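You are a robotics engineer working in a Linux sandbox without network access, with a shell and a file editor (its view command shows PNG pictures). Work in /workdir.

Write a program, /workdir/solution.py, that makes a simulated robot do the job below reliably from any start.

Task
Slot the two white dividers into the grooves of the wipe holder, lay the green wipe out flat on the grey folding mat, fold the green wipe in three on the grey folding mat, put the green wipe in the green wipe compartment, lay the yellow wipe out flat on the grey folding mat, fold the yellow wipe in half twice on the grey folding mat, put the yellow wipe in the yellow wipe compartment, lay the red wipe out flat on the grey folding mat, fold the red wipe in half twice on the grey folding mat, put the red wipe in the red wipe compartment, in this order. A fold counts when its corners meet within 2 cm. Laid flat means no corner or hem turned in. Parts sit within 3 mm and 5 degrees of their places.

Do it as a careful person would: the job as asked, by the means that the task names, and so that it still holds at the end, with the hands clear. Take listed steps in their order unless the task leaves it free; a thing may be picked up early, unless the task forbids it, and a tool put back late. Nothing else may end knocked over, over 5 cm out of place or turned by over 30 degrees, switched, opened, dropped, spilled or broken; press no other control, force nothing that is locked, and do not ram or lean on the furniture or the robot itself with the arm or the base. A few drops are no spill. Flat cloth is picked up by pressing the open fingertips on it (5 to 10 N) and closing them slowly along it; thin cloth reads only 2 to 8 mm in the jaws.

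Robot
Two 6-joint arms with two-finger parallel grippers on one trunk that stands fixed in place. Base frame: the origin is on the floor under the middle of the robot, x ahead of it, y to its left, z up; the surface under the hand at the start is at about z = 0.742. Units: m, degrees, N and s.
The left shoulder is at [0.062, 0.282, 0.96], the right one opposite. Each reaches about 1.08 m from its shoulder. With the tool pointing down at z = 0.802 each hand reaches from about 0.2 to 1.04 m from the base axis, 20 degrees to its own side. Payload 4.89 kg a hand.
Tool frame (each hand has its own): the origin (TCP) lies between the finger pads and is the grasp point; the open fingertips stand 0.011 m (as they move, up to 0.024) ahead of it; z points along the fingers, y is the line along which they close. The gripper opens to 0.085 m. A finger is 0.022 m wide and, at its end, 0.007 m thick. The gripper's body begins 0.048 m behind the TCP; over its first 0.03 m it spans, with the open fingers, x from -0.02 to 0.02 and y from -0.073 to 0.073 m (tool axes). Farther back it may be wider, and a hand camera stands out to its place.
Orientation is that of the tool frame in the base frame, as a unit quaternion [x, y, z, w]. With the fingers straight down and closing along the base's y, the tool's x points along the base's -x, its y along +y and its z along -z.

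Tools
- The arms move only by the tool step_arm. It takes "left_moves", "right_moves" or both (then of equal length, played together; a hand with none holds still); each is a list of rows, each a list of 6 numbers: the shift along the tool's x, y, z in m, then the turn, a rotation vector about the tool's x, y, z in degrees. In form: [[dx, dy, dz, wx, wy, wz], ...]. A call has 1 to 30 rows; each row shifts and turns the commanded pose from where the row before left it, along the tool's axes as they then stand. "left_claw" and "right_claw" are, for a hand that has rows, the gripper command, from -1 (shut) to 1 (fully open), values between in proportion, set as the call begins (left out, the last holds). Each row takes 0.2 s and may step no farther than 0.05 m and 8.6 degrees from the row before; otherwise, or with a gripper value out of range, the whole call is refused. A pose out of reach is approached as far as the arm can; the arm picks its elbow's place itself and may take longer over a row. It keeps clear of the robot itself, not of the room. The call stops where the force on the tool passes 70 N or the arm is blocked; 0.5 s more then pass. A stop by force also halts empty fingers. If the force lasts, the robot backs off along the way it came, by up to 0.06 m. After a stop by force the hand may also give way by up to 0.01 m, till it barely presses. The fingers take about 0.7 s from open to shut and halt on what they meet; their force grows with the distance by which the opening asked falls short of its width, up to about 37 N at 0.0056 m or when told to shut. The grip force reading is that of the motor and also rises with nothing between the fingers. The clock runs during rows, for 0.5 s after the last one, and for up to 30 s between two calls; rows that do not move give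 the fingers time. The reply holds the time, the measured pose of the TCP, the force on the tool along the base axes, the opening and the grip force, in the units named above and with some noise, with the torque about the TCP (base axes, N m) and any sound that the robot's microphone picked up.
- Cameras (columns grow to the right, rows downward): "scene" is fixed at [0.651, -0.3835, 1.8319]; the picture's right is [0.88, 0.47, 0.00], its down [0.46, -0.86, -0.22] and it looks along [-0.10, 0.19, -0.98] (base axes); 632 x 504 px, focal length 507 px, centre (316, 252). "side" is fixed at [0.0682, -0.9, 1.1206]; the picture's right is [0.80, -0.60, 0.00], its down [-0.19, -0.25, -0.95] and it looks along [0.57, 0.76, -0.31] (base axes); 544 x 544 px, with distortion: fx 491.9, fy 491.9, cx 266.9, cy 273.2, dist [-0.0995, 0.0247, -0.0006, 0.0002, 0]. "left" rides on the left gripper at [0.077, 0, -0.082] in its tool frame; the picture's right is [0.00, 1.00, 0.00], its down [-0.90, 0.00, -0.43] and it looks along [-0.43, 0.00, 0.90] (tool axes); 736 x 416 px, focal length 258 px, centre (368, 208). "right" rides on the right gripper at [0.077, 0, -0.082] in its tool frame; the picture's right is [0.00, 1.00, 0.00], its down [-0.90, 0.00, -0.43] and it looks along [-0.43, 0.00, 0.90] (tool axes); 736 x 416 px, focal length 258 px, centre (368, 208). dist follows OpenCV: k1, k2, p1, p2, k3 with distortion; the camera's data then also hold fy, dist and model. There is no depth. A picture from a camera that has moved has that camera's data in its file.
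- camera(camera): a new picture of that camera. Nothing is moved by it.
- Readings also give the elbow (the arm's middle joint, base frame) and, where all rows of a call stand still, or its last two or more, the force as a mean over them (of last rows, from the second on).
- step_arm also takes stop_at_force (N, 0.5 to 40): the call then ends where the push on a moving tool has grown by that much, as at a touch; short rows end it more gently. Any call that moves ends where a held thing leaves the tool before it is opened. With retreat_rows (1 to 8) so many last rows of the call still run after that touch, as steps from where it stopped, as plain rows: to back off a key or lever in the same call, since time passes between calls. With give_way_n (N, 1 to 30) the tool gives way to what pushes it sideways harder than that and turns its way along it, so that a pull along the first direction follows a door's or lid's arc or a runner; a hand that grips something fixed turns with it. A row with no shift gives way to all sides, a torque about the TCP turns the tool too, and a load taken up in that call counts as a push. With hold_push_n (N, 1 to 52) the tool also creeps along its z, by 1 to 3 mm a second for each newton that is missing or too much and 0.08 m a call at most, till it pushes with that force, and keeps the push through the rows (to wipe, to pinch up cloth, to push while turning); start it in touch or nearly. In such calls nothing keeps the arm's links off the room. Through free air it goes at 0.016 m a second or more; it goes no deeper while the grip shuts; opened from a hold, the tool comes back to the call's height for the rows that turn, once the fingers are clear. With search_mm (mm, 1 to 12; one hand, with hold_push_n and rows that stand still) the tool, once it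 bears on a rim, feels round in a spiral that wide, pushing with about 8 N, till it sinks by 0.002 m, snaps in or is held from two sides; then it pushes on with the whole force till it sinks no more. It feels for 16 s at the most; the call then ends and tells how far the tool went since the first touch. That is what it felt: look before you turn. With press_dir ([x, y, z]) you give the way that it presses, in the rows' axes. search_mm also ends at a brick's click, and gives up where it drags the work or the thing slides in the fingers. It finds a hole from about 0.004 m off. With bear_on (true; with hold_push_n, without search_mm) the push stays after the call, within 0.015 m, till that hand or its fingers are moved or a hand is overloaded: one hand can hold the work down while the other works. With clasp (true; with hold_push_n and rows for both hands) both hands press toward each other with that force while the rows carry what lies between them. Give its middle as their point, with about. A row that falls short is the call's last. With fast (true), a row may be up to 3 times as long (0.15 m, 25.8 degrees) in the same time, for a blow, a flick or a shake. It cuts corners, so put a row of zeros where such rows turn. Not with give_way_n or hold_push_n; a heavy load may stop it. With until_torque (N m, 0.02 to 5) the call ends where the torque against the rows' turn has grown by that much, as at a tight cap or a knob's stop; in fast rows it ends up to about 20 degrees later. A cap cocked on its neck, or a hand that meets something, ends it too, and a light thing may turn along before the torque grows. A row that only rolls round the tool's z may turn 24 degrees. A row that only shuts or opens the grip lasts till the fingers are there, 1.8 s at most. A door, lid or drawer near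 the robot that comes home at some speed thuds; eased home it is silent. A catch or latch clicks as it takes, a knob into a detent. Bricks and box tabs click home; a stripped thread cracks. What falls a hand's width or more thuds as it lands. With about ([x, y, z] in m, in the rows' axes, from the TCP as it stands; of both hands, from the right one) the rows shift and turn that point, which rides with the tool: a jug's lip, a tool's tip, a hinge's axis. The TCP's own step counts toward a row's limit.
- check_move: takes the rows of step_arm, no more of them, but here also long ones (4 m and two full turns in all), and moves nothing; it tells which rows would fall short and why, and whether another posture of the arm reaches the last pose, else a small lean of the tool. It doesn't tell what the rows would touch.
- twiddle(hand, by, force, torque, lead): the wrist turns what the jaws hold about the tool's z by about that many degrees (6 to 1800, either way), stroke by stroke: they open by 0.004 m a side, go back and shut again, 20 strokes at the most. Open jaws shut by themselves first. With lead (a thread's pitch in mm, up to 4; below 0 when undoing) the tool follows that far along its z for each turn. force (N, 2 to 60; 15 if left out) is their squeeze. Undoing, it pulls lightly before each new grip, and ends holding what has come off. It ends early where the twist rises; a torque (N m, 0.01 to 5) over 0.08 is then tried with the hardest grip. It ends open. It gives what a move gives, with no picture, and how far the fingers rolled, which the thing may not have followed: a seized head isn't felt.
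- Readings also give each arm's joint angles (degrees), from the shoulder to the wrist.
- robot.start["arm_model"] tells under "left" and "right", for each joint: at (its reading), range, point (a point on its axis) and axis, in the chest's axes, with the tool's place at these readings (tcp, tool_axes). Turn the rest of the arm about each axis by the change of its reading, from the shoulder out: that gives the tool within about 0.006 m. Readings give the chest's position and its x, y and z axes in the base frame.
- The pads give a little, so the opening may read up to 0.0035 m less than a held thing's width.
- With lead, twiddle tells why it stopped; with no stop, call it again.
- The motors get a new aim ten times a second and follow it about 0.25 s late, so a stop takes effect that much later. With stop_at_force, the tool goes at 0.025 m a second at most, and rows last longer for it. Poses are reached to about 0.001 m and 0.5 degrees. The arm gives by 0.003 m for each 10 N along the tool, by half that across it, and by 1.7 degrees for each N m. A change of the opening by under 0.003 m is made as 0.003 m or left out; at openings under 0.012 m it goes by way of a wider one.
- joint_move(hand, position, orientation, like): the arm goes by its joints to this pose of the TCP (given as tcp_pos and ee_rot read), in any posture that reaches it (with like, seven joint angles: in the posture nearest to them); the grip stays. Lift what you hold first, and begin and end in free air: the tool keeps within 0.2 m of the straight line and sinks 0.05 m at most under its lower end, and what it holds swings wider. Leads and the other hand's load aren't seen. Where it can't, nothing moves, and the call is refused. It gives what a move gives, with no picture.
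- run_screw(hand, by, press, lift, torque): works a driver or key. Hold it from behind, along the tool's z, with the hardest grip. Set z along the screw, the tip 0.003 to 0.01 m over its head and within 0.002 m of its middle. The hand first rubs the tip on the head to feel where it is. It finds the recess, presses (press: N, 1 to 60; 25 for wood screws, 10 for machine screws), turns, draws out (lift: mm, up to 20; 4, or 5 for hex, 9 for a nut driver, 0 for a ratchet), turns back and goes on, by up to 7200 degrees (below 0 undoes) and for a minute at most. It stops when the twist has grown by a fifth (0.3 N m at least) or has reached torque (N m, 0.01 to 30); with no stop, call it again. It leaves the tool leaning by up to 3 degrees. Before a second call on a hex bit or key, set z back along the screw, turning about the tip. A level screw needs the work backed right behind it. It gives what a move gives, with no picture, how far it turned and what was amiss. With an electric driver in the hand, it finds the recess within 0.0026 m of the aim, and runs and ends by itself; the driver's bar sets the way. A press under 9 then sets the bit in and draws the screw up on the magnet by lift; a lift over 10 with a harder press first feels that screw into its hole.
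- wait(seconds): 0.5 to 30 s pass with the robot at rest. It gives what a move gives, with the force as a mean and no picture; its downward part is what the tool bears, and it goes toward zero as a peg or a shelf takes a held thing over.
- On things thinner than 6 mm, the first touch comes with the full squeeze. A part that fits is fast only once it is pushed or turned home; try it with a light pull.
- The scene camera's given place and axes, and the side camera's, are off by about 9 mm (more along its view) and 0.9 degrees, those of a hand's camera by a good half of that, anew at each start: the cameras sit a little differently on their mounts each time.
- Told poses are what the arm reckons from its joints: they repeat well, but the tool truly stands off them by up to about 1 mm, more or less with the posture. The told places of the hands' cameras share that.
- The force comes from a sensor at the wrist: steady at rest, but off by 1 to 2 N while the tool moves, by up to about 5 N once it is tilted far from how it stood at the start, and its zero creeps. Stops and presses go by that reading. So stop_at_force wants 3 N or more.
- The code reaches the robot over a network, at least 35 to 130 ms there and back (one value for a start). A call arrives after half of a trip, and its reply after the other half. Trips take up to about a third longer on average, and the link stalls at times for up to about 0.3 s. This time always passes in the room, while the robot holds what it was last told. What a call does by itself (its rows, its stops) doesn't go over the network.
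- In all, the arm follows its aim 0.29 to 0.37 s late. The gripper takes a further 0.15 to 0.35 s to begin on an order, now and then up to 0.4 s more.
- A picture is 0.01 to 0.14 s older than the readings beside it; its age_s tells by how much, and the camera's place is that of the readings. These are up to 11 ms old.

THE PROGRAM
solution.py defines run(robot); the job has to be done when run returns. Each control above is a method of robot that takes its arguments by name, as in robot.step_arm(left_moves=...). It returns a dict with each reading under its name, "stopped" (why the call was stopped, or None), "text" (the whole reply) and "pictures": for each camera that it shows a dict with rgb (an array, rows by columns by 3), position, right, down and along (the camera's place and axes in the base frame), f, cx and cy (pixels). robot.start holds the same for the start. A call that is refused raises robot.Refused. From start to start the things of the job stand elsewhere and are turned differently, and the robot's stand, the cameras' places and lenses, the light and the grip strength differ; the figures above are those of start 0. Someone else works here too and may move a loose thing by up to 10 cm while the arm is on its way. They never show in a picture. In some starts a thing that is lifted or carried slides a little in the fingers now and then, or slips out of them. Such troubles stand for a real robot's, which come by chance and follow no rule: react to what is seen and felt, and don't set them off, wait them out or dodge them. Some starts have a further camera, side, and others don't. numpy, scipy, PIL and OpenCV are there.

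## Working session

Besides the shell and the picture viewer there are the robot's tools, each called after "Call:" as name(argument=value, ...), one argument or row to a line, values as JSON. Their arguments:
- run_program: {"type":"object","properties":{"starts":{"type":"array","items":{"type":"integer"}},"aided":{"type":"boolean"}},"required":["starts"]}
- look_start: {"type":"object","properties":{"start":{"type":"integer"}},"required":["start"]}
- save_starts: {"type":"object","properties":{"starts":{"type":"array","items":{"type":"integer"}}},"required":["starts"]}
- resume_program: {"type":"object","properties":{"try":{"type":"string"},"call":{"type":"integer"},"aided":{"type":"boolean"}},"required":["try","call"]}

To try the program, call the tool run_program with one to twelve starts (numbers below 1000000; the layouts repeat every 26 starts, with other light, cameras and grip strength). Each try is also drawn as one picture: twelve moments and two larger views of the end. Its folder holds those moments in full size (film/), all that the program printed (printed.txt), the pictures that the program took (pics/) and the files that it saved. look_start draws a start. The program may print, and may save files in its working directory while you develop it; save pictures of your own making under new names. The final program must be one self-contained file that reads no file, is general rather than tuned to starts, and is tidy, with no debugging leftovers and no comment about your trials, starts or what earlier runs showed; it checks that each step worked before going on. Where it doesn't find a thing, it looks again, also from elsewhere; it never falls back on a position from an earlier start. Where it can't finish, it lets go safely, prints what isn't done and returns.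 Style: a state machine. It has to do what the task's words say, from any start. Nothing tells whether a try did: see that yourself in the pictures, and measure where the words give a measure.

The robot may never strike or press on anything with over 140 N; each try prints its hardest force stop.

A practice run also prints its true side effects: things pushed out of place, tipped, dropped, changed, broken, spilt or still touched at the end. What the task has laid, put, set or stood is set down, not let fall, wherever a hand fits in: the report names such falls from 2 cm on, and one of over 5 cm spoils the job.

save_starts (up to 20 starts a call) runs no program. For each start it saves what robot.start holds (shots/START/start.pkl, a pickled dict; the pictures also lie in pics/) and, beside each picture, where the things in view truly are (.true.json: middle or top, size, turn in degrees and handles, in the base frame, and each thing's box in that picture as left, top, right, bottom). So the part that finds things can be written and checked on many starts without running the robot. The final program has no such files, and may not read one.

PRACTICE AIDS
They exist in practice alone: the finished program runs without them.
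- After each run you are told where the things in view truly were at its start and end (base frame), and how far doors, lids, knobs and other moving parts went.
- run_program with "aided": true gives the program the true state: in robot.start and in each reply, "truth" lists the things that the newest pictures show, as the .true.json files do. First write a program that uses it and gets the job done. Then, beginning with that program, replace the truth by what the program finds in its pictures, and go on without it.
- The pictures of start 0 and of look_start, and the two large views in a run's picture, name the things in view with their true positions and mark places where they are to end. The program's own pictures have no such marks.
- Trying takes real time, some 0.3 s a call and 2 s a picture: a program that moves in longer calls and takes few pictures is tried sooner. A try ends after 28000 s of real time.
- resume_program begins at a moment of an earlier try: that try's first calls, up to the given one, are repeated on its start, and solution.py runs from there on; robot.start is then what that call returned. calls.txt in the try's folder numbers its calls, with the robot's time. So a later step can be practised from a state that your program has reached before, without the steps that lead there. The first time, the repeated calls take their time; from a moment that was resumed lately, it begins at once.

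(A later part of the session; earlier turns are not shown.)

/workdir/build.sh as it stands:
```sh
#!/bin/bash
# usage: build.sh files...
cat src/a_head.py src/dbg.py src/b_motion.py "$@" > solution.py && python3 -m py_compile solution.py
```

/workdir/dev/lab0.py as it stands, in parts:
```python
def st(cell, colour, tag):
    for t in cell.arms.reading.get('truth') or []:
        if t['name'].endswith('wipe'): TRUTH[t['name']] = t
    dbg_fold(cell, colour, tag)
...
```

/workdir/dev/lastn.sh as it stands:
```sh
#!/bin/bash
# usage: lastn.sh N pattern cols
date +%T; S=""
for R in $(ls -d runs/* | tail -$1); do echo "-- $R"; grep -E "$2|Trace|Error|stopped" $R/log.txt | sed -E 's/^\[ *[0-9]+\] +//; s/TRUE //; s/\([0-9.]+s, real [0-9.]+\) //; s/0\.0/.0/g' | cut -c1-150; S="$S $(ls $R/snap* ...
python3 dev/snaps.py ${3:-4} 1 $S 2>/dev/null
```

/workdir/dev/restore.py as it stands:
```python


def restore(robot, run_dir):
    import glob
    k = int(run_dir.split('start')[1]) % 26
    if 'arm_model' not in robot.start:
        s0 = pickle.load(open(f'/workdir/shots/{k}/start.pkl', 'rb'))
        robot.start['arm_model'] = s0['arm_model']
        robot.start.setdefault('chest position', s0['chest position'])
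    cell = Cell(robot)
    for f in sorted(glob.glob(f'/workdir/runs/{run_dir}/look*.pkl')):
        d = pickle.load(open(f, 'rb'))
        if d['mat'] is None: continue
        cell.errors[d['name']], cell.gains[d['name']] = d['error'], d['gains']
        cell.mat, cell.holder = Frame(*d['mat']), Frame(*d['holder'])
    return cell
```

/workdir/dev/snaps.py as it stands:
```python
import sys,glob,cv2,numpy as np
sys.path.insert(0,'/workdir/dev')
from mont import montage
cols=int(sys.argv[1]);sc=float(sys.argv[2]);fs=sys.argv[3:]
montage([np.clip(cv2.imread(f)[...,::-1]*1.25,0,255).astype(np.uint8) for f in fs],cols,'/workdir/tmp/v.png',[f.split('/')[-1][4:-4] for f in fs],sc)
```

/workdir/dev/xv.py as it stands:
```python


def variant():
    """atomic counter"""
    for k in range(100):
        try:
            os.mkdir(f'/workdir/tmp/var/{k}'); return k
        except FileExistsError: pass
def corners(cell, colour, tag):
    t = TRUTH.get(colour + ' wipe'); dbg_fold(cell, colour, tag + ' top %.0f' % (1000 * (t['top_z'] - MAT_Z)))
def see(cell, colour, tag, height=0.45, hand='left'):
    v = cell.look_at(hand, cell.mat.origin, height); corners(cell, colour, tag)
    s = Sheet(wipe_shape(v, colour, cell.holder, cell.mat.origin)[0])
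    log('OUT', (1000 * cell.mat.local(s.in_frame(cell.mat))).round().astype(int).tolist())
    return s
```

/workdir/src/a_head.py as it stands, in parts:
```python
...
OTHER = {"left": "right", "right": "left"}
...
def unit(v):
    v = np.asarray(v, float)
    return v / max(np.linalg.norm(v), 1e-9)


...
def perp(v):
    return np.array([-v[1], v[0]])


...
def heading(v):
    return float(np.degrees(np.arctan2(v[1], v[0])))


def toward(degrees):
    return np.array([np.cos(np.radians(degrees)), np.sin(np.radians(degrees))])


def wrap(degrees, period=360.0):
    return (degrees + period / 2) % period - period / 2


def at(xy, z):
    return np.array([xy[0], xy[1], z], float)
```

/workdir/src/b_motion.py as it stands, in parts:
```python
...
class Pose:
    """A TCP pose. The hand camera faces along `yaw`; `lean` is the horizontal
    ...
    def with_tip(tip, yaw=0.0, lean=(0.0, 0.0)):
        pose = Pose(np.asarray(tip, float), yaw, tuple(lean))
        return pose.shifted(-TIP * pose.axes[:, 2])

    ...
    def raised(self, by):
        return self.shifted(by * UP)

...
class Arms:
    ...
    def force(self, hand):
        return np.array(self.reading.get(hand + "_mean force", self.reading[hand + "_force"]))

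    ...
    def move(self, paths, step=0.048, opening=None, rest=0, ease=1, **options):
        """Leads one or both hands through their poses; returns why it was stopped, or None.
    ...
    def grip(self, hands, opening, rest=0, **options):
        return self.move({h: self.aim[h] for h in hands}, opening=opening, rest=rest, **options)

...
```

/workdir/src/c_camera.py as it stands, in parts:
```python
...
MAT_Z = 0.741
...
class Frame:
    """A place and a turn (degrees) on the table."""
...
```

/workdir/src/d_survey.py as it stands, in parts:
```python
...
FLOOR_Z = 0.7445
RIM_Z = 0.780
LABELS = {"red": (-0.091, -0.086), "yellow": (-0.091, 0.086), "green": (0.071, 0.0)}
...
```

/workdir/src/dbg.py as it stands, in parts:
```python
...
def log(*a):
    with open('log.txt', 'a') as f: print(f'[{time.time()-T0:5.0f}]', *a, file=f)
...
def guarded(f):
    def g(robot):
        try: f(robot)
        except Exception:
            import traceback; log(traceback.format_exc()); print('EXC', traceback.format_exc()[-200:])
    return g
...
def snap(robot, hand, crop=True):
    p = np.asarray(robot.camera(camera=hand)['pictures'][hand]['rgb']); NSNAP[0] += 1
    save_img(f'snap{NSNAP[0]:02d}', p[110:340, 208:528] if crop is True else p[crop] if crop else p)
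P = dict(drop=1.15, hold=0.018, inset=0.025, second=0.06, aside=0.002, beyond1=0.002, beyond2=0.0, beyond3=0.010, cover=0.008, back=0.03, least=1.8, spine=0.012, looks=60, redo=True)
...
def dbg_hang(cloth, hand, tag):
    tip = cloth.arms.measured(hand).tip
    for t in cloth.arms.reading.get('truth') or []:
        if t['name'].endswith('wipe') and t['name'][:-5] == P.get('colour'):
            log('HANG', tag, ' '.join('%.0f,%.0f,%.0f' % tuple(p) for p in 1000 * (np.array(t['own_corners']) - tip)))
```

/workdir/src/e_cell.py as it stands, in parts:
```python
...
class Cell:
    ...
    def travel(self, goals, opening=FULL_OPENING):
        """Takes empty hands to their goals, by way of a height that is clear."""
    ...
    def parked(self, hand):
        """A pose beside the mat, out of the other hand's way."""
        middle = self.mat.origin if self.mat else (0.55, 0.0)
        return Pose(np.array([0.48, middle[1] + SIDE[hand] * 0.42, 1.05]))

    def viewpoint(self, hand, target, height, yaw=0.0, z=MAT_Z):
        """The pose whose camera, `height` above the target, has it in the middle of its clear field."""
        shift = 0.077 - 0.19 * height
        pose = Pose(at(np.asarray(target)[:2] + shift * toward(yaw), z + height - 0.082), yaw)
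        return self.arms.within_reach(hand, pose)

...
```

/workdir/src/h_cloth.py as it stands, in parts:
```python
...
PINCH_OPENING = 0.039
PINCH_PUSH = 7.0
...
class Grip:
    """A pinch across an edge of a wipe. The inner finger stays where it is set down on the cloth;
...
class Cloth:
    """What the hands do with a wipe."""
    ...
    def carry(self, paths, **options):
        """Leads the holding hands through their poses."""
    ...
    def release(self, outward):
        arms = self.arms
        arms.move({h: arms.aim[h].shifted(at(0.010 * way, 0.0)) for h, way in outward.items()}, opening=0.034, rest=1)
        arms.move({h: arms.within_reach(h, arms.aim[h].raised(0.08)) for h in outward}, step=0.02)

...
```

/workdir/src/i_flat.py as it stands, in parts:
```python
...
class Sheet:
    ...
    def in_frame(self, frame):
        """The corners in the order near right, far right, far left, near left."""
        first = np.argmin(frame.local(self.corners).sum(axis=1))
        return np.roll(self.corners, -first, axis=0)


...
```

View /workdir/tmp/v.png

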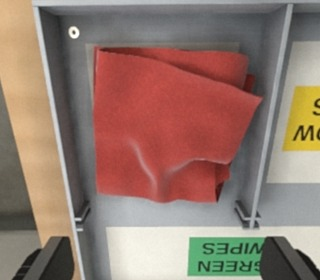

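```bash
cd /workdir; cat > dev/e19.py <<'EOF'
def watch(robot, cell, colour, hand, grip, stages):
    arms = cell.arms; crop = (slice(150, 300), slice(288, 448))
    pose = grip.pose(PINCH_OPENING)
    cell.travel({hand: pose.raised(0.045), OTHER[hand]: cell.parked(OTHER[hand])}, opening=PINCH_OPENING)
    arms.move({hand: pose.raised(0.003)}, step=0.022)
    arms.grip([hand], None, rest=2, hold_push_n=PINCH_PUSH); snap(robot, hand, crop)
    for opening in stages:
        lift = arms.aim[hand].pos[2] - pose.pos[2]
        log('PINCH stage', arms.opening(hand), 'lift %.1f' % (1000 * lift), arms.force(hand))
        pose = grip.pose(opening)
        arms.move({hand: pose.raised(lift)}, opening=opening, rest=1, hold_push_n=PINCH_PUSH); snap(robot, hand, crop)
    arms.grip([hand], 0.0)
    log('PINCH', arms.opening(hand), 'lift %.1f' % (1000 * (arms.aim[hand].pos[2] - pose.pos[2])))
def run(robot):
    cell = restore(robot, '025_start22'); arms = cell.arms; cloth = Cloth(cell); colour = P['colour'] = 'red'
    v = variant()
    s = see(cell, colour, 'before')
    nr, fr, fl, nl = s.in_frame(cell.mat)
    along = unit(fr - nr); grip = Grip((nr + fr) / 2, perp(along), heading(along), 4); yaw = grip.yaw
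    watch(robot, cell, colour, 'right', grip, (0.031, 0.023, 0.016, 0.012, 0.0)); st(cell, colour, 'pinched')
    place = Frame(cell.holder.place(LABELS[colour]), cell.holder.turn)
    here = arms.aim['right'].tip
    def pose(x, z): return Pose.with_tip(at(place.place((x, 0.0)), z), place.turn + 90)
    cloth.carry({'right': [Pose.with_tip(at(here[:2] - 0.03 * perp(along), MAT_Z + 0.08), yaw), Pose.with_tip(at(here[:2] - 0.06 * perp(along), RIM_Z + 0.16), yaw), pose(-0.13, RIM_Z + 0.16)]}, step=0.035, ease=3)
    dbg_hang(cloth, 'right', 'high')
    cloth.carry({'right': [pose(-0.13, RIM_Z + 0.08), pose(-0.06, RIM_Z + 0.07), pose(0.01, RIM_Z + 0.03), pose(0.045, FLOOR_Z + 0.010)]}, step=0.022, ease=2)
    dbg_hang(cloth, 'right', 'laid')
    cloth.release({'right': toward(place.turn)})
    st(cell, colour, 'stowed')
    cell.travel({'right': cell.viewpoint('right', place.origin, 0.4)}); snap(robot, 'right', (slice(80, 230), slice(288, 448)))
run = guarded(run)
EOF
rm -rf tmp/var; mkdir -p tmp/var; ./build.sh src/[c-j]_*.py dev/restore.py dev/xv.py dev/lab0.py dev/e19.py; sed -i 's/snaps.py ${3:-4} 1/snaps.py ${3:-4} ${4:-1}/' dev/lastn.sh
```

```text
(no output)
```

Call:
resume_program(
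  try="040_start22",
  call=100,
  aided=true,
)

```text
start 22: the program ran to its end; ended at 195 s after 23 calls; force stops 0; side effects: none; picture: runs/042_start22/film.png
truly, at the start (base frame, m): white divider middle [0.701, -0.365, 0.78], turned -90.0 degrees; white divider middle [0.745, -0.365, 0.78], turned -90.0 degrees; green wipe middle [0.773, 0.044, 0.754], its own corners [[0.785, 0.085, 0.741], [0.719, 0.136, 0.751], [0.746, -0.054, 0.741], [0.843, -0.058, 0.743]], 34% lying open; grey folding mat top [0.488, -0.005, 0.741], turned -90.0 degrees; green wipe compartment top [0.594, -0.373, 0.744], turned -90.0 degrees; yellow wipe middle [0.43, 0.308, 0.756], its own corners [[0.41, 0.272, 0.741], [0.478, 0.209, 0.756], [0.455, 0.411, 0.741], [0.35, 0.363, 0.742]], 28% lying open; yellow wipe compartment top [0.432, -0.287, 0.744], turned -90.0 degrees; red wipe middle [0.723, 0.383, 0.755], its own corners [[0.694, 0.367, 0.741], [0.645, 0.306, 0.748], [0.828, 0.4, 0.741], [0.799, 0.49, 0.742]], 35% lying open; red wipe compartment top [0.432, -0.459, 0.744], turned -90.0 degrees
truly, at the end (base frame, m): white divider middle [0.701, -0.365, 0.78], turned -90.0 degrees; white divider middle [0.745, -0.365, 0.78], turned -90.0 degrees; green wipe middle [0.773, 0.044, 0.754], its own corners [[0.785, 0.085, 0.741], [0.719, 0.136, 0.751], [0.746, -0.054, 0.741], [0.843, -0.058, 0.743]], 34% lying open; grey folding mat top [0.488, -0.005, 0.741], turned -90.0 degrees; green wipe compartment top [0.594, -0.373, 0.744], turned -90.0 degrees; yellow wipe middle [0.43, 0.308, 0.756], its own corners [[0.41, 0.272, 0.741], [0.478, 0.209, 0.756], [0.455, 0.411, 0.741], [0.35, 0.363, 0.742]], 28% lying open; yellow wipe compartment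 top [0.432, -0.287, 0.744], turned -90.0 degrees; red wipe middle [0.394, -0.463, 0.766], its own corners [[0.284, -0.486, 0.731], [0.369, -0.397, 0.759], [0.352, -0.403, 0.747], [0.37, -0.439, 0.745]], 25% lying open; red wipe compartment top [0.432, -0.459, 0.744], turned -90.0 degrees
```

```bash
cd /workdir; dev/lastn.sh 1 'TRUE|PINCH|HANG' 4 1.6
```

```text
18:43:30
-- runs/042_start22
before top 22 r 0.27 131,162,5 129,153,20 130,152,1 132,154,3 max2d 10 3d 19
PINCH stage .0397 lift -1.0 [-0.7   0.58  4.25]
PINCH stage .0315 lift -1.8 [-1.1 -4.6  6. ]
PINCH stage .0225 lift -1.8 [-0.7 -4.9  7.8]
PINCH stage .0176 lift -2.1 [-3.  -1.7  6.7]
PINCH stage .012 lift -2.1 [-6.7  1.6  8.1]
PINCH .0097 lift 1.0
pinched r 0.24 130,166,7 129,154,20 131,155,1 131,160,4 max2d 12 3d 19
HANG high -69,-33,-211 -34,51,-107 11,55,-126 68,18,-190
HANG laid -193,-28,-21 -106,62,6 -124,56,-6 -107,20,-9
stowed r 0.25 -204,-481,-10 -119,-392,18 -136,-398,6 -118,-434,4 max2d 42 3d 44
```

View /workdir/tmp/v.png

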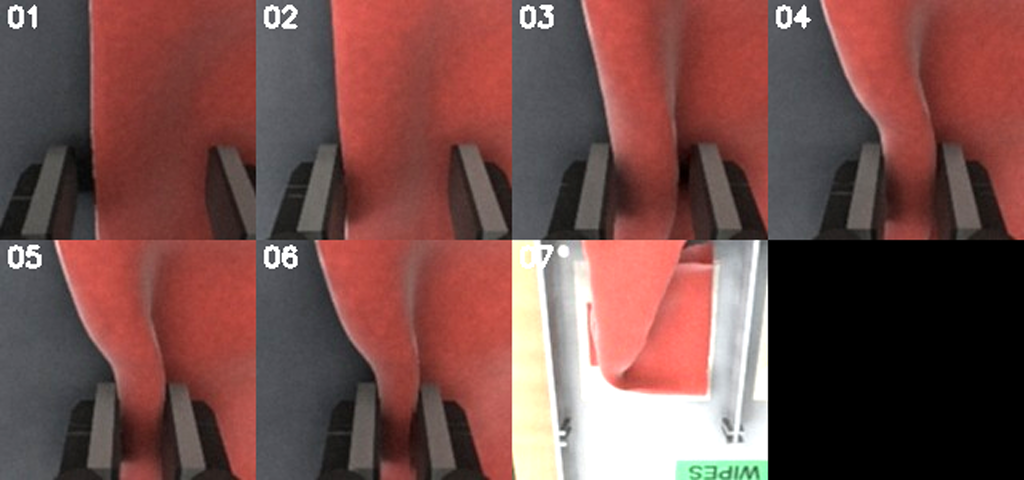

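```bash
cd /workdir; grep -E " t=" runs/042_start22/log.txt | sed -E 's/^\[ *[0-9]+\] +//; s/\([0-9.]+s, real [0-9.]+\) //; s/0\.0/.0/g' | cut -c1-130 | sed -n 3,14p; ls runs/042_start22/film | head -20
```

```text
t=17.0 r [0.5577, .0279, 0.7694] e1 F[-0.2, 0.7, 0.5] o.0393   
t=171.3 r [0.5572, .0289, 0.7667] e3 F[-0.9, 0.2, 5.9] o.0397 {'hold_push_n': 7.0}  
t=172.6 r [0.557, .0303, 0.7672] e2 F[-1.1, -4.6, 6.0] o.0315 {'hold_push_n': 7.0}  
t=173.8 r [0.5563, .0344, 0.7677] e2 F[-0.7, -4.9, 7.8] o.0225 {'hold_push_n': 7.0}  
t=176.2 r [0.5554, .0395, 0.7677] e3 F[-3.0, -1.7, 6.7] o.0176 {'hold_push_n': 7.0}  
t=177.4 r [0.5559, .0381, 0.768] e2 F[-6.7, 1.6, 8.1] o.012 {'hold_push_n': 7.0}  
t=179.3 r [0.5569, .037, 0.768] e4 F[-2.2, -2.4, 5.7] o.0097 {'hold_push_n': 7.0}  
t=180.3 r [0.5569, .037, 0.768] e2 F[-2.4, -2.3, 6.0] o.0097   
t=185.8 r [0.2998, -0.4574, 0.9599] e4 F[0.4, 0.5, -0.5] o.0092   
t=189.8 r [0.4766, -0.4585, 0.7781] e1 F[-1.0, 0.5, 0.7] o.0092   
t=190.9 r [0.4863, -0.459, 0.7785] e1 F[-1.1, 0.5, -0.1] o.034   
t=192.5 r [0.4863, -0.4588, 0.8586] e0 F[-0.2, 1.0, .0] o.034   
00_163s.png
01_163s.png
02_173s.png
03_173s.png
04_173s.png
05_173s.png
06_186s.png
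07_186s.png
08_186s.png
09_186s.png
10_195s.png
11_195s.png
```

View /workdir/runs/042_start22/film.png

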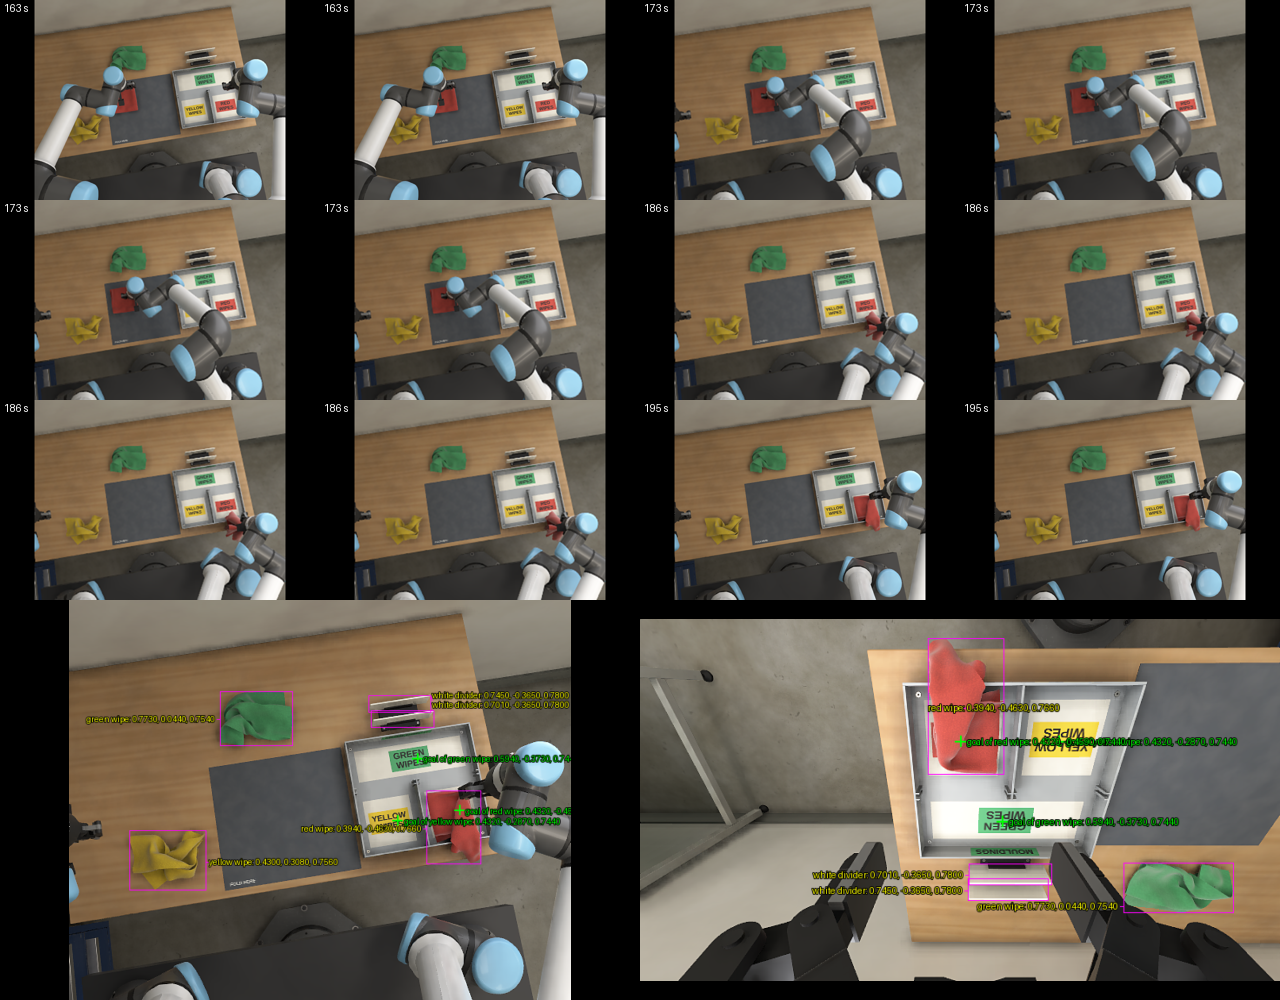

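```bash
cd /workdir; cat > dev/e20.py <<'EOF'
def watch(robot, cell, colour, hand, grip, stages, unload):
    arms = cell.arms; crop = (slice(150, 300), slice(288, 448))
    pose = grip.pose(PINCH_OPENING)
    cell.travel({hand: pose.raised(0.045), OTHER[hand]: cell.parked(OTHER[hand])}, opening=PINCH_OPENING)
    arms.move({hand: pose.raised(0.003)}, step=0.022)
    arms.grip([hand], None, rest=2, hold_push_n=PINCH_PUSH)
    for opening in stages:
        lift = arms.aim[hand].pos[2] - pose.pos[2]
        pose = grip.pose(opening)
        arms.move({hand: pose.raised(lift)}, opening=opening, rest=1, hold_push_n=PINCH_PUSH)
    snap(robot, hand, crop)
    log('PINCH stage', arms.opening(hand), 'lift %.1f' % (1000 * lift), arms.force(hand))
    if unload: arms.move({hand: arms.aim[hand].raised(unload)})
    arms.grip([hand], 0.0); snap(robot, hand, crop)
    log('PINCH', arms.opening(hand))
def drape(robot, cell, cloth, colour, grip, end=0.045):
    arms = cell.arms
    place = Frame(cell.holder.place(LABELS[colour]), cell.holder.turn)
    here = arms.aim['right'].tip; yaw = grip.yaw
    turn = wrap(place.turn - heading(-grip.inward) - (0 if yaw < 0 else -20)) + (0 if yaw < 0 else -20)
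    if abs(yaw + turn) > 140: turn -= 360 * np.sign(yaw + turn)
    def pose(x, z): return Pose.with_tip(at(place.place((x, 0.0)), z), yaw + turn)
    cloth.carry({'right': [Pose.with_tip(at(here[:2] - 0.03 * grip.inward, MAT_Z + 0.08), yaw), Pose.with_tip(at(here[:2] - 0.06 * grip.inward, RIM_Z + 0.16), yaw), pose(-0.13, RIM_Z + 0.16)]}, step=0.035, ease=3)
    dbg_hang(cloth, 'right', 'high %.4f' % arms.opening('right'))
    cloth.carry({'right': [pose(-0.13, RIM_Z + 0.08), pose(-0.06, RIM_Z + 0.07), pose(0.01, RIM_Z + 0.03), pose(end, FLOOR_Z + 0.010)]}, step=0.022, ease=2)
    dbg_hang(cloth, 'right', 'laid')
    cloth.release({'right': toward(place.turn)})
    st(cell, colour, 'stowed')
    cell.travel({'right': cell.viewpoint('right', place.origin, 0.33)}); snap(robot, 'right', (slice(90, 240), slice(288, 448)))
def run(robot):
    cell = restore(robot, '025_start22'); arms = cell.arms; cloth = Cloth(cell); colour = P['colour'] = 'red'
    v = variant()
    s = see(cell, colour, 'before')
    nr, fr, fl, nl = s.in_frame(cell.mat)
    if v == 0:
        along = unit(nl - nr); grip = Grip((nr + nl) / 2, -perp(along), heading(along), 4)
    else:
        along = unit(fr - nr); grip = Grip((nr + fr) / 2, perp(along), heading(along), 4)
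    watch(robot, cell, colour, 'right', grip, (0.031, 0.023, 0.016), 0.005); st(cell, colour, 'pinched')
    drape(robot, cell, cloth, colour, grip)
run = guarded(run)
EOF
rm -rf tmp/var; mkdir -p tmp/var; ./build.sh src/[c-j]_*.py dev/restore.py dev/xv.py dev/lab0.py dev/e20.py
```

```text
(no output)
```

Call:
resume_program(
  try="040_start22",
  call=100,
  aided=true,
)

```text
start 22: the program ran to its end; ended at 195 s after 19 calls; force stops 0; side effects: none; picture: runs/043_start22/film.png
truly, at the start (base frame, m): white divider middle [0.701, -0.365, 0.78], turned -90.0 degrees; white divider middle [0.745, -0.365, 0.78], turned -90.0 degrees; green wipe middle [0.773, 0.044, 0.754], its own corners [[0.785, 0.085, 0.741], [0.719, 0.136, 0.751], [0.746, -0.054, 0.741], [0.843, -0.058, 0.743]], 34% lying open; grey folding mat top [0.488, -0.005, 0.741], turned -90.0 degrees; green wipe compartment top [0.594, -0.373, 0.744], turned -90.0 degrees; yellow wipe middle [0.43, 0.308, 0.756], its own corners [[0.41, 0.272, 0.741], [0.478, 0.209, 0.756], [0.455, 0.411, 0.741], [0.35, 0.363, 0.742]], 28% lying open; yellow wipe compartment top [0.432, -0.287, 0.744], turned -90.0 degrees; red wipe middle [0.723, 0.383, 0.755], its own corners [[0.694, 0.367, 0.741], [0.645, 0.306, 0.748], [0.828, 0.4, 0.741], [0.799, 0.49, 0.742]], 35% lying open; red wipe compartment top [0.432, -0.459, 0.744], turned -90.0 degrees
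truly, at the end (base frame, m): white divider middle [0.701, -0.365, 0.78], turned -90.0 degrees; white divider middle [0.745, -0.365, 0.78], turned -90.0 degrees; green wipe middle [0.773, 0.044, 0.754], its own corners [[0.785, 0.085, 0.741], [0.719, 0.136, 0.751], [0.746, -0.054, 0.741], [0.843, -0.058, 0.743]], 34% lying open; grey folding mat top [0.488, -0.005, 0.741], turned -90.0 degrees; green wipe compartment top [0.594, -0.373, 0.744], turned -90.0 degrees; yellow wipe middle [0.43, 0.308, 0.756], its own corners [[0.41, 0.272, 0.741], [0.478, 0.209, 0.756], [0.455, 0.411, 0.741], [0.35, 0.363, 0.742]], 28% lying open; yellow wipe compartment top [0.432, -0.287, 0.744], turned -90.0 degrees; red wipe middle [0.433, -0.451, 0.75], its own corners [[0.374, -0.527, 0.75], [0.371, -0.508, 0.765], [0.349, -0.489, 0.76], [0.372, -0.519, 0.746]], 28% lying open; red wipe compartment top [0.432, -0.459, 0.744], turned -90.0 degrees
```

Call:
resume_program(
  try="040_start22",
  call=100,
  aided=true,
)

```text
start 22: the program ran to its end; ended at 195 s after 18 calls; force stops 0; side effects: none; picture: runs/044_start22/film.png
truly, at the start (base frame, m): white divider middle [0.701, -0.365, 0.78], turned -90.0 degrees; white divider middle [0.745, -0.365, 0.78], turned -90.0 degrees; green wipe middle [0.773, 0.044, 0.754], its own corners [[0.785, 0.085, 0.741], [0.719, 0.136, 0.751], [0.746, -0.054, 0.741], [0.843, -0.058, 0.743]], 34% lying open; grey folding mat top [0.488, -0.005, 0.741], turned -90.0 degrees; green wipe compartment top [0.594, -0.373, 0.744], turned -90.0 degrees; yellow wipe middle [0.43, 0.308, 0.756], its own corners [[0.41, 0.272, 0.741], [0.478, 0.209, 0.756], [0.455, 0.411, 0.741], [0.35, 0.363, 0.742]],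 28% lying open; yellow wipe compartment top [0.432, -0.287, 0.744], turned -90.0 degrees; red wipe middle [0.723, 0.383, 0.755], its own corners [[0.694, 0.367, 0.741], [0.645, 0.306, 0.748], [0.828, 0.4, 0.741], [0.799, 0.49, 0.742]], 35% lying open; red wipe compartment top [0.432, -0.459, 0.744], turned -90.0 degrees
truly, at the end (base frame, m): white divider middle [0.701, -0.365, 0.78], turned -90.0 degrees; white divider middle [0.745, -0.365, 0.78], turned -90.0 degrees; green wipe middle [0.773, 0.044, 0.754], its own corners [[0.785, 0.085, 0.741], [0.719, 0.136, 0.751], [0.746, -0.054, 0.741], [0.843, -0.058, 0.743]], 34% lying open; grey folding mat top [0.488, -0.005, 0.741], turned -90.0 degrees; green wipe compartment top [0.594, -0.373, 0.744], turned -90.0 degrees; yellow wipe middle [0.43, 0.308, 0.756], its own corners [[0.41, 0.272, 0.741], [0.478, 0.209, 0.756], [0.455, 0.411, 0.741], [0.35, 0.363, 0.742]], 28% lying open; yellow wipe compartment top [0.432, -0.287, 0.744], turned -90.0 degrees; red wipe middle [0.44, -0.46, 0.749], its own corners [[0.369, -0.398, 0.755], [0.395, -0.394, 0.766], [0.374, -0.392, 0.745], [0.372, -0.394, 0.75]], 26% lying open; red wipe compartment top [0.432, -0.459, 0.744], turned -90.0 degrees
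```

```bash
cd /workdir; dev/lastn.sh 2 'TRUE|PINCH|HANG' 3 1.6
```

```text
18:49:38
-- runs/043_start22
before top 22 r 0.27 131,162,5 129,153,20 130,152,1 132,154,3 max2d 10 3d 19
PINCH stage .016 lift -1.5 [-3.1 -0.4  6. ]
PINCH .0061
pinched r 0.24 130,161,4 129,149,20 130,152,1 132,154,4 max2d 12 3d 20
HANG high .0044 -12,-63,-114 -23,-43,-113 11,-35,-149 0,-60,-116
HANG laid -106,-71,-4 -109,-52,11 -128,-35,8 -108,-64,-8
stowed r 0.28 -114,-522,9 -117,-503,24 -139,-484,19 -116,-514,5 max2d 38 3d 40
-- runs/044_start22
before top 22 r 0.27 131,162,5 129,153,20 130,152,1 132,154,3 max2d 10 3d 19
t=176.8 r [0.5555, .039, 0.7682] e3 F[-0.3, -0.3, 3.0] o.0164 {'hold_push_n': 7.0} stopped in row 2 (right hand): the held thing left the tool; the co
PINCH stage .0164 lift -1.9 [-0.3 -0.3  3. ]
PINCH .0032
pinched r 0.24 130,162,8 127,144,22 130,152,1 132,156,4 max2d 18 3d 23
HANG high .0032 -11,60,-122 -20,64,-94 10,62,-122 -2,62,-121
HANG laid -113,62,-0 -85,65,11 -108,68,-9 -110,66,-5
stowed r 0.26 -119,-393,14 -93,-389,25 -114,-387,4 -116,-389,9 max2d 26 3d 30
```

View /workdir/tmp/v.png

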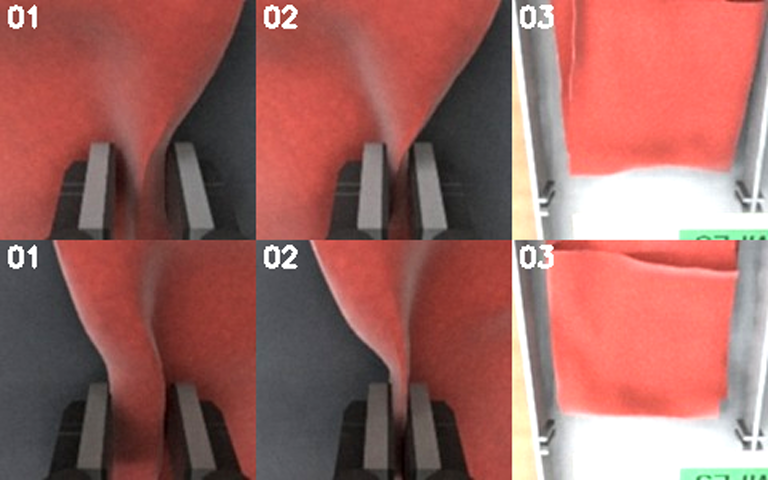

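```bash
cd /workdir; wc -l src/*.py; cat src/a_head.py src/dbg.py src/b_motion.py
```

```text
   53 src/a_head.py
  171 src/b_motion.py
  113 src/c_camera.py
  161 src/d_survey.py
   62 src/dbg.py
  110 src/e_cell.py
  168 src/f_dividers.py
  123 src/g_shape.py
  240 src/h_cloth.py
  204 src/i_flat.py
  128 src/j_fold.py
  178 src/k_job.py
 1711 total
"""Slots two dividers into a wipe holder, then flattens, folds and stows three wipes."""
from collections import Counter
from dataclasses import dataclass, replace
from enum import Enum, auto

import cv2
import numpy as np
from scipy import ndimage
from scipy.optimize import least_squares
from scipy.spatial.transform import Rotation

HANDS = ("left", "right")
SIDE = {"left": 1.0, "right": -1.0}
OTHER = {"left": "right", "right": "left"}
UP = np.array([0.0, 0.0, 1.0])


class StepFailed(Exception):
    """A step did not give the result that it should."""


def unit(v):
    v = np.asarray(v, float)
    return v / max(np.linalg.norm(v), 1e-9)


def dist(a, b):
    return float(np.linalg.norm(np.asarray(a) - np.asarray(b)))


def perp(v):
    return np.array([-v[1], v[0]])


def cross(a, b):
    return a[0] * b[1] - a[1] * b[0]


def heading(v):
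    return float(np.degrees(np.arctan2(v[1], v[0])))


def toward(degrees):
    return np.array([np.cos(np.radians(degrees)), np.sin(np.radians(degrees))])


def wrap(degrees, period=360.0):
    return (degrees + period / 2) % period - period / 2


def at(xy, z):
    return np.array([xy[0], xy[1], z], float)


import time, pickle, os, sys, json  #DBG
np.set_printoptions(precision=4, suppress=True, linewidth=200)
T0 = time.time()
def log(*a):
    with open('log.txt', 'a') as f: print(f'[{time.time()-T0:5.0f}]', *a, file=f)
NCALL = [0]
def dbg_move(arms, part, t_real, t_sim, options):
    L = arms.reading
    for t in L.get('truth') or []:
        if t['name'].endswith('wipe'): TRUTH[t['name']] = t
    s = ' '.join(f"{h[0]} {L[h+'_tcp_pos']} e{1000*dist(L[h+'_tcp_pos'],part[h][-1].pos):.0f} F{L[h+'_force']} o{L[h+'_opening']}" for h in part)
    extra = [l for l in L['text'].split('\n') if not (l.startswith(('t:', 'left_', 'right_', 'chest', 'truth')) or 'joints allow' in l)]
    log(f"  t={L['t']:.1f} ({L['t']-t_sim:.1f}s, real {time.time()-t_real:.1f})", s, options or '', (L['stopped'] or '')[:110], [e[:200] for e in extra if not L['stopped'] or e[:30] not in L['stopped']] or '')
def truth_of(reply, name):
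    return [t for t in (reply.get('truth') or []) if t['name'] == name]
def save_img(name, rgb):
    cv2.imwrite(name + '.jpg', np.ascontiguousarray(rgb[..., ::-1]), [cv2.IMWRITE_JPEG_QUALITY, 92])
def save_pkl(name, obj):
    pickle.dump(obj, open(name + '.pkl', 'wb'))
TRUTH = {}
NLOOK = [0]
def dbg_look(cell, view, reply):
    NLOOK[0] += 1
    TRUTH.pop('white divider', None)
    for t in reply.get('truth') or []:
        if t['name'] == 'white divider': TRUTH.setdefault(t['name'], []).append(t)
        else: TRUTH[t['name']] = t
    pic = dict(view.picture); pic['rgb'] = np.asarray(reply['pictures'][view.name]['rgb'])
    save_pkl(f'look{NLOOK[0]:03d}_{view.name}', {'pic': pic, 'name': view.name, 'error': cell.errors[view.name], 'gains': cell.gains[view.name], 'truth': dict(TRUTH), 'mat': cell.mat and (cell.mat.origin, cell.mat.turn), 'holder': cell.holder and (cell.holder.origin, cell.holder.turn), 't': cell.arms.reading['t']})
    log('look', NLOOK[0], view.name)
def dbg_wipe(cell, colour, tag):
    t = TRUTH.get(colour + ' wipe')
    if t:
        c = np.array(t['own_corners'])
        log('TRUTH', tag, colour, 'open', t['lies_open'], 'top', t['top_z'], 'sides', [round(dist(c[i], c[(i+1) % 4]), 3) for i in range(4)], (c - at(cell.mat.origin, 0.741)).round(3).tolist())
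def guarded(f):
    def g(robot):
        try: f(robot)
        except Exception:
            import traceback; log(traceback.format_exc()); print('EXC', traceback.format_exc()[-200:])
    return g
NSNAP = [0]
def snap(robot, hand, crop=True):
    p = np.asarray(robot.camera(camera=hand)['pictures'][hand]['rgb']); NSNAP[0] += 1
    save_img(f'snap{NSNAP[0]:02d}', p[110:340, 208:528] if crop is True else p[crop] if crop else p)
P = dict(drop=1.15, hold=0.018, inset=0.025, second=0.06, aside=0.002, beyond1=0.002, beyond2=0.0, beyond3=0.010, cover=0.008, back=0.03, least=1.8, spine=0.012, looks=60, redo=True)
def start_number():
    try: return int(os.getcwd().split('start')[-1])
    except ValueError: return 0
def dbg_fold(cell, colour, tag):
    t = TRUTH.get(colour + ' wipe')
    if not t: return
    c = 1000 * (np.array(t['own_corners']) - at(cell.mat.origin, 0.741))
    d = c[:, None] - c[None]; d2 = np.linalg.norm(d[..., :2], axis=-1); d3 = np.linalg.norm(d, axis=-1)
    near = (d2 < 45)
    log('TRUE', tag, colour[0], t['lies_open'], ' '.join('%.0f,%.0f,%.0f' % tuple(p) for p in c), 'max2d %.0f 3d %.0f' % (d2[near].max(), d3[near].max()) if near.sum() > 4 else '')
def dbg_hang(cloth, hand, tag):
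    tip = cloth.arms.measured(hand).tip
    for t in cloth.arms.reading.get('truth') or []:
        if t['name'].endswith('wipe') and t['name'][:-5] == P.get('colour'):
            log('HANG', tag, ' '.join('%.0f,%.0f,%.0f' % tuple(p) for p in 1000 * (np.array(t['own_corners']) - tip)))

# ---------------------------------------------------------------- arms

FULL_OPENING = 0.085
TIP = 0.024                 # fingertips ahead of the TCP with the jaws nearly shut
FINGER = 0.007              # thickness of a fingertip
TOOL_LENGTH = 0.242         # wrist centre to TCP
WRIST_LINK = 0.100
WRIST_OFFSET = 0.134        # wrist centre beside the plane of the arm
ARM_SPAN = 0.812            # upper arm and forearm, almost stretched


@dataclass(frozen=True)
class Pose:
    """A TCP pose. The hand camera faces along `yaw`; `lean` is the horizontal
    direction in which the fingers point, its length their angle from the vertical."""
    pos: np.ndarray
    yaw: float = 0.0
    lean: tuple = (0.0, 0.0)

    @property
    def axes(self):
        tilt = Rotation.from_rotvec([self.lean[1], -self.lean[0], 0.0], degrees=True)
        turn = Rotation.from_euler("z", self.yaw, degrees=True)
        return (tilt * turn).as_matrix() @ np.diag([-1.0, 1.0, -1.0])

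    @property
    def tip(self):
        return self.pos + TIP * self.axes[:, 2]

    @staticmethod
    def with_tip(tip, yaw=0.0, lean=(0.0, 0.0)):
        pose = Pose(np.asarray(tip, float), yaw, tuple(lean))
        return pose.shifted(-TIP * pose.axes[:, 2])

    @staticmethod
    def from_axes(pos, axes, near_yaw):
        z = axes[:, 2]
        lean = unit(z[:2]) * np.degrees(np.arccos(np.clip(-z[2], -1, 1)))
        turn = Pose(pos, 0.0, lean).axes.T @ axes
        yaw = -np.degrees(np.arctan2(turn[1, 0], turn[0, 0]))
        return Pose(np.array(pos, float), near_yaw + wrap(yaw - near_yaw), tuple(lean))

    def shifted(self, by):
        return replace(self, pos=self.pos + np.asarray(by, float))

    def raised(self, by):
        return self.shifted(by * UP)

    def at_height(self, z):
        return replace(self, pos=at(self.pos, z))

    def blend(self, other, t):
        lean = (1 - t) * np.asarray(self.lean) + t * np.asarray(other.lean)
        return Pose((1 - t) * self.pos + t * other.pos, (1 - t) * self.yaw + t * other.yaw, tuple(lean))

    def angle_to(self, other):
        return float(np.hypot(self.yaw - other.yaw, dist(self.lean, other.lean)))


def eased(poses, rows):
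    if rows == 1:
        return poses
    table = np.array([[*p.pos, p.yaw, *p.lean] for p in poses])
    table = np.pad(table, ((rows - 1, rows - 1), (0, 0)), mode="edge")
    means = np.lib.stride_tricks.sliding_window_view(table, rows, axis=0).mean(axis=-1)
    return [Pose(m[:3], m[3], tuple(m[4:])) for m in means]


def claw_for(opening):
    return float(np.clip(2 * opening / FULL_OPENING - 1, -1, 1))


class Arms:
    """Turns paths of poses into step_arm calls and keeps track of the commanded poses."""

    def __init__(self, robot):
        self.robot = robot
        self.reading = robot.start
        chest = np.array(robot.start["chest position"])
        self.shoulder = {h: chest + robot.start["arm_model"][h]["point"][0] for h in HANDS}
        self.aim = {h: self.measured(h) for h in HANDS}

    def measured(self, hand):
        axes = Rotation.from_quat(self.reading[hand + "_ee_rot"]).as_matrix()
        joints = self.reading[hand + "_joint angles"]
        return Pose.from_axes(self.reading[hand + "_tcp_pos"], axes, SIDE[hand] * (joints[-1] - joints[0]))

    def opening(self, hand):
        return self.reading[hand + "_opening"]

    def force(self, hand):
        return np.array(self.reading.get(hand + "_mean force", self.reading[hand + "_force"]))

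    def links(self, hand, pose):
        """The wrist centre, the end of the forearm and the heading of the arm's plane."""
        z = pose.axes[:, 2]
        centre = pose.pos - TOOL_LENGTH * z
        out = (centre - self.shoulder[hand])[:2]
        offset = np.degrees(np.arcsin(min(1.0, WRIST_OFFSET / np.linalg.norm(out))))
        azimuth = heading(out) + SIDE[hand] * offset
        normal = at(perp(toward(azimuth)), 0.0)
        forearm_end = centre - WRIST_LINK * unit(np.cross(z, normal)) + SIDE[hand] * WRIST_OFFSET * normal
        return centre, forearm_end, azimuth

    def spare_reach(self, hand, pose):
        """How far the pose is inside the arm's reach (m); below zero it is out of reach."""
        _, forearm_end, azimuth = self.links(hand, pose)
        span = dist(forearm_end, self.shoulder[hand])
        return min(ARM_SPAN - span, span - 0.17, (165.0 - abs(pose.yaw - azimuth)) / 100)

    def within_reach(self, hand, pose, level=False, spare=0.012):
        """The pose, leaned outward about the fingertips as far as the reach asks for.
        With `level` it leans only about the closing line, so both fingertips stay equally high."""
        out = unit((pose.pos - self.shoulder[hand])[:2])
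        if level:
            out = toward(pose.yaw) * np.sign(out @ toward(pose.yaw))
        tries = [Pose.with_tip(pose.tip, pose.yaw, np.asarray(pose.lean) + angle * out) for angle in range(0, 46, 3)]
        fitting = [p for p in tries if self.spare_reach(hand, p) >= spare]
        return fitting[0] if fitting else max(tries, key=lambda p: self.spare_reach(hand, p))

    def move(self, paths, step=0.048, opening=None, rest=0, ease=1, **options):
        """Leads one or both hands through their poses; returns why it was stopped, or None.
        `ease` spreads each change of speed over so many rows, which keeps a hanging cloth from swinging."""
        paths = {h: [p] if isinstance(p, Pose) else list(p) for h, p in paths.items()}
        turn_step = 24.0 if options.get("fast") else 8.3
        poses = {h: [self.aim[h]] for h in paths}
        for goals in zip(*paths.values()):
            legs = [(h, poses[h][-1], goal) for h, goal in zip(paths, goals)]
            count = max(max(dist(a.pos, b.pos) / step, a.angle_to(b) / turn_step) for _, a, b in legs)
            count = max(1, int(np.ceil(count)))
            for h, a, b in legs:
                poses[h] += [a.blend(b, k / count) for k in range(1, count + 1)]
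        for h in paths:
            poses[h] = eased(poses[h], ease) + [poses[h][-1]] * rest
        total = len(next(iter(poses.values()))) - 1
        for first in range(0, total, 30):
            part = {h: poses[h][first:first + 31] for h in paths}
            call = {h + "_moves": [self._row(a, b) for a, b in zip(p, p[1:])] for h, p in part.items()}
            if opening is not None:
                call.update({h + "_claw": claw_for(opening) for h in paths})
            t_real, t_sim = time.time(), self.reading["t"]  #DBG
            self.reading = self.robot.step_arm(**call, **options)
            dbg_move(self, part, t_real, t_sim, options)  #DBG
            for h in paths:
                self._track(h, part[h][-1], pressing=bool(options.keys() & {"hold_push_n", "stop_at_force"}))
            if self.reading["stopped"]:
                return self.reading["stopped"]
        return None

    def grip(self, hands, opening, rest=0, **options):
        return self.move({h: self.aim[h] for h in hands}, opening=opening, rest=rest, **options)

    def wait(self, seconds):
        self.reading = self.robot.wait(seconds=seconds)

    def _track(self, hand, wanted, pressing):
        """Where the arm did not get to its aim, the robot goes on from where the tool stands."""
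        actual = self.measured(hand)
        if pressing:
            along = actual.axes[:, 2]
            actual = actual.shifted(0.0003 * max(0.0, -self.force(hand) @ along) * along)
        arrived = dist(actual.pos, wanted.pos) < 0.0012 and actual.angle_to(wanted) < 0.7
        self.aim[hand] = wanted if arrived else actual

    @staticmethod
    def _row(a, b):
        shift = a.axes.T @ (b.pos - a.pos)
        turn = Rotation.from_matrix(a.axes.T @ b.axes).as_rotvec(degrees=True)
        return [round(float(v), 6) for v in (*shift, *turn)]
```

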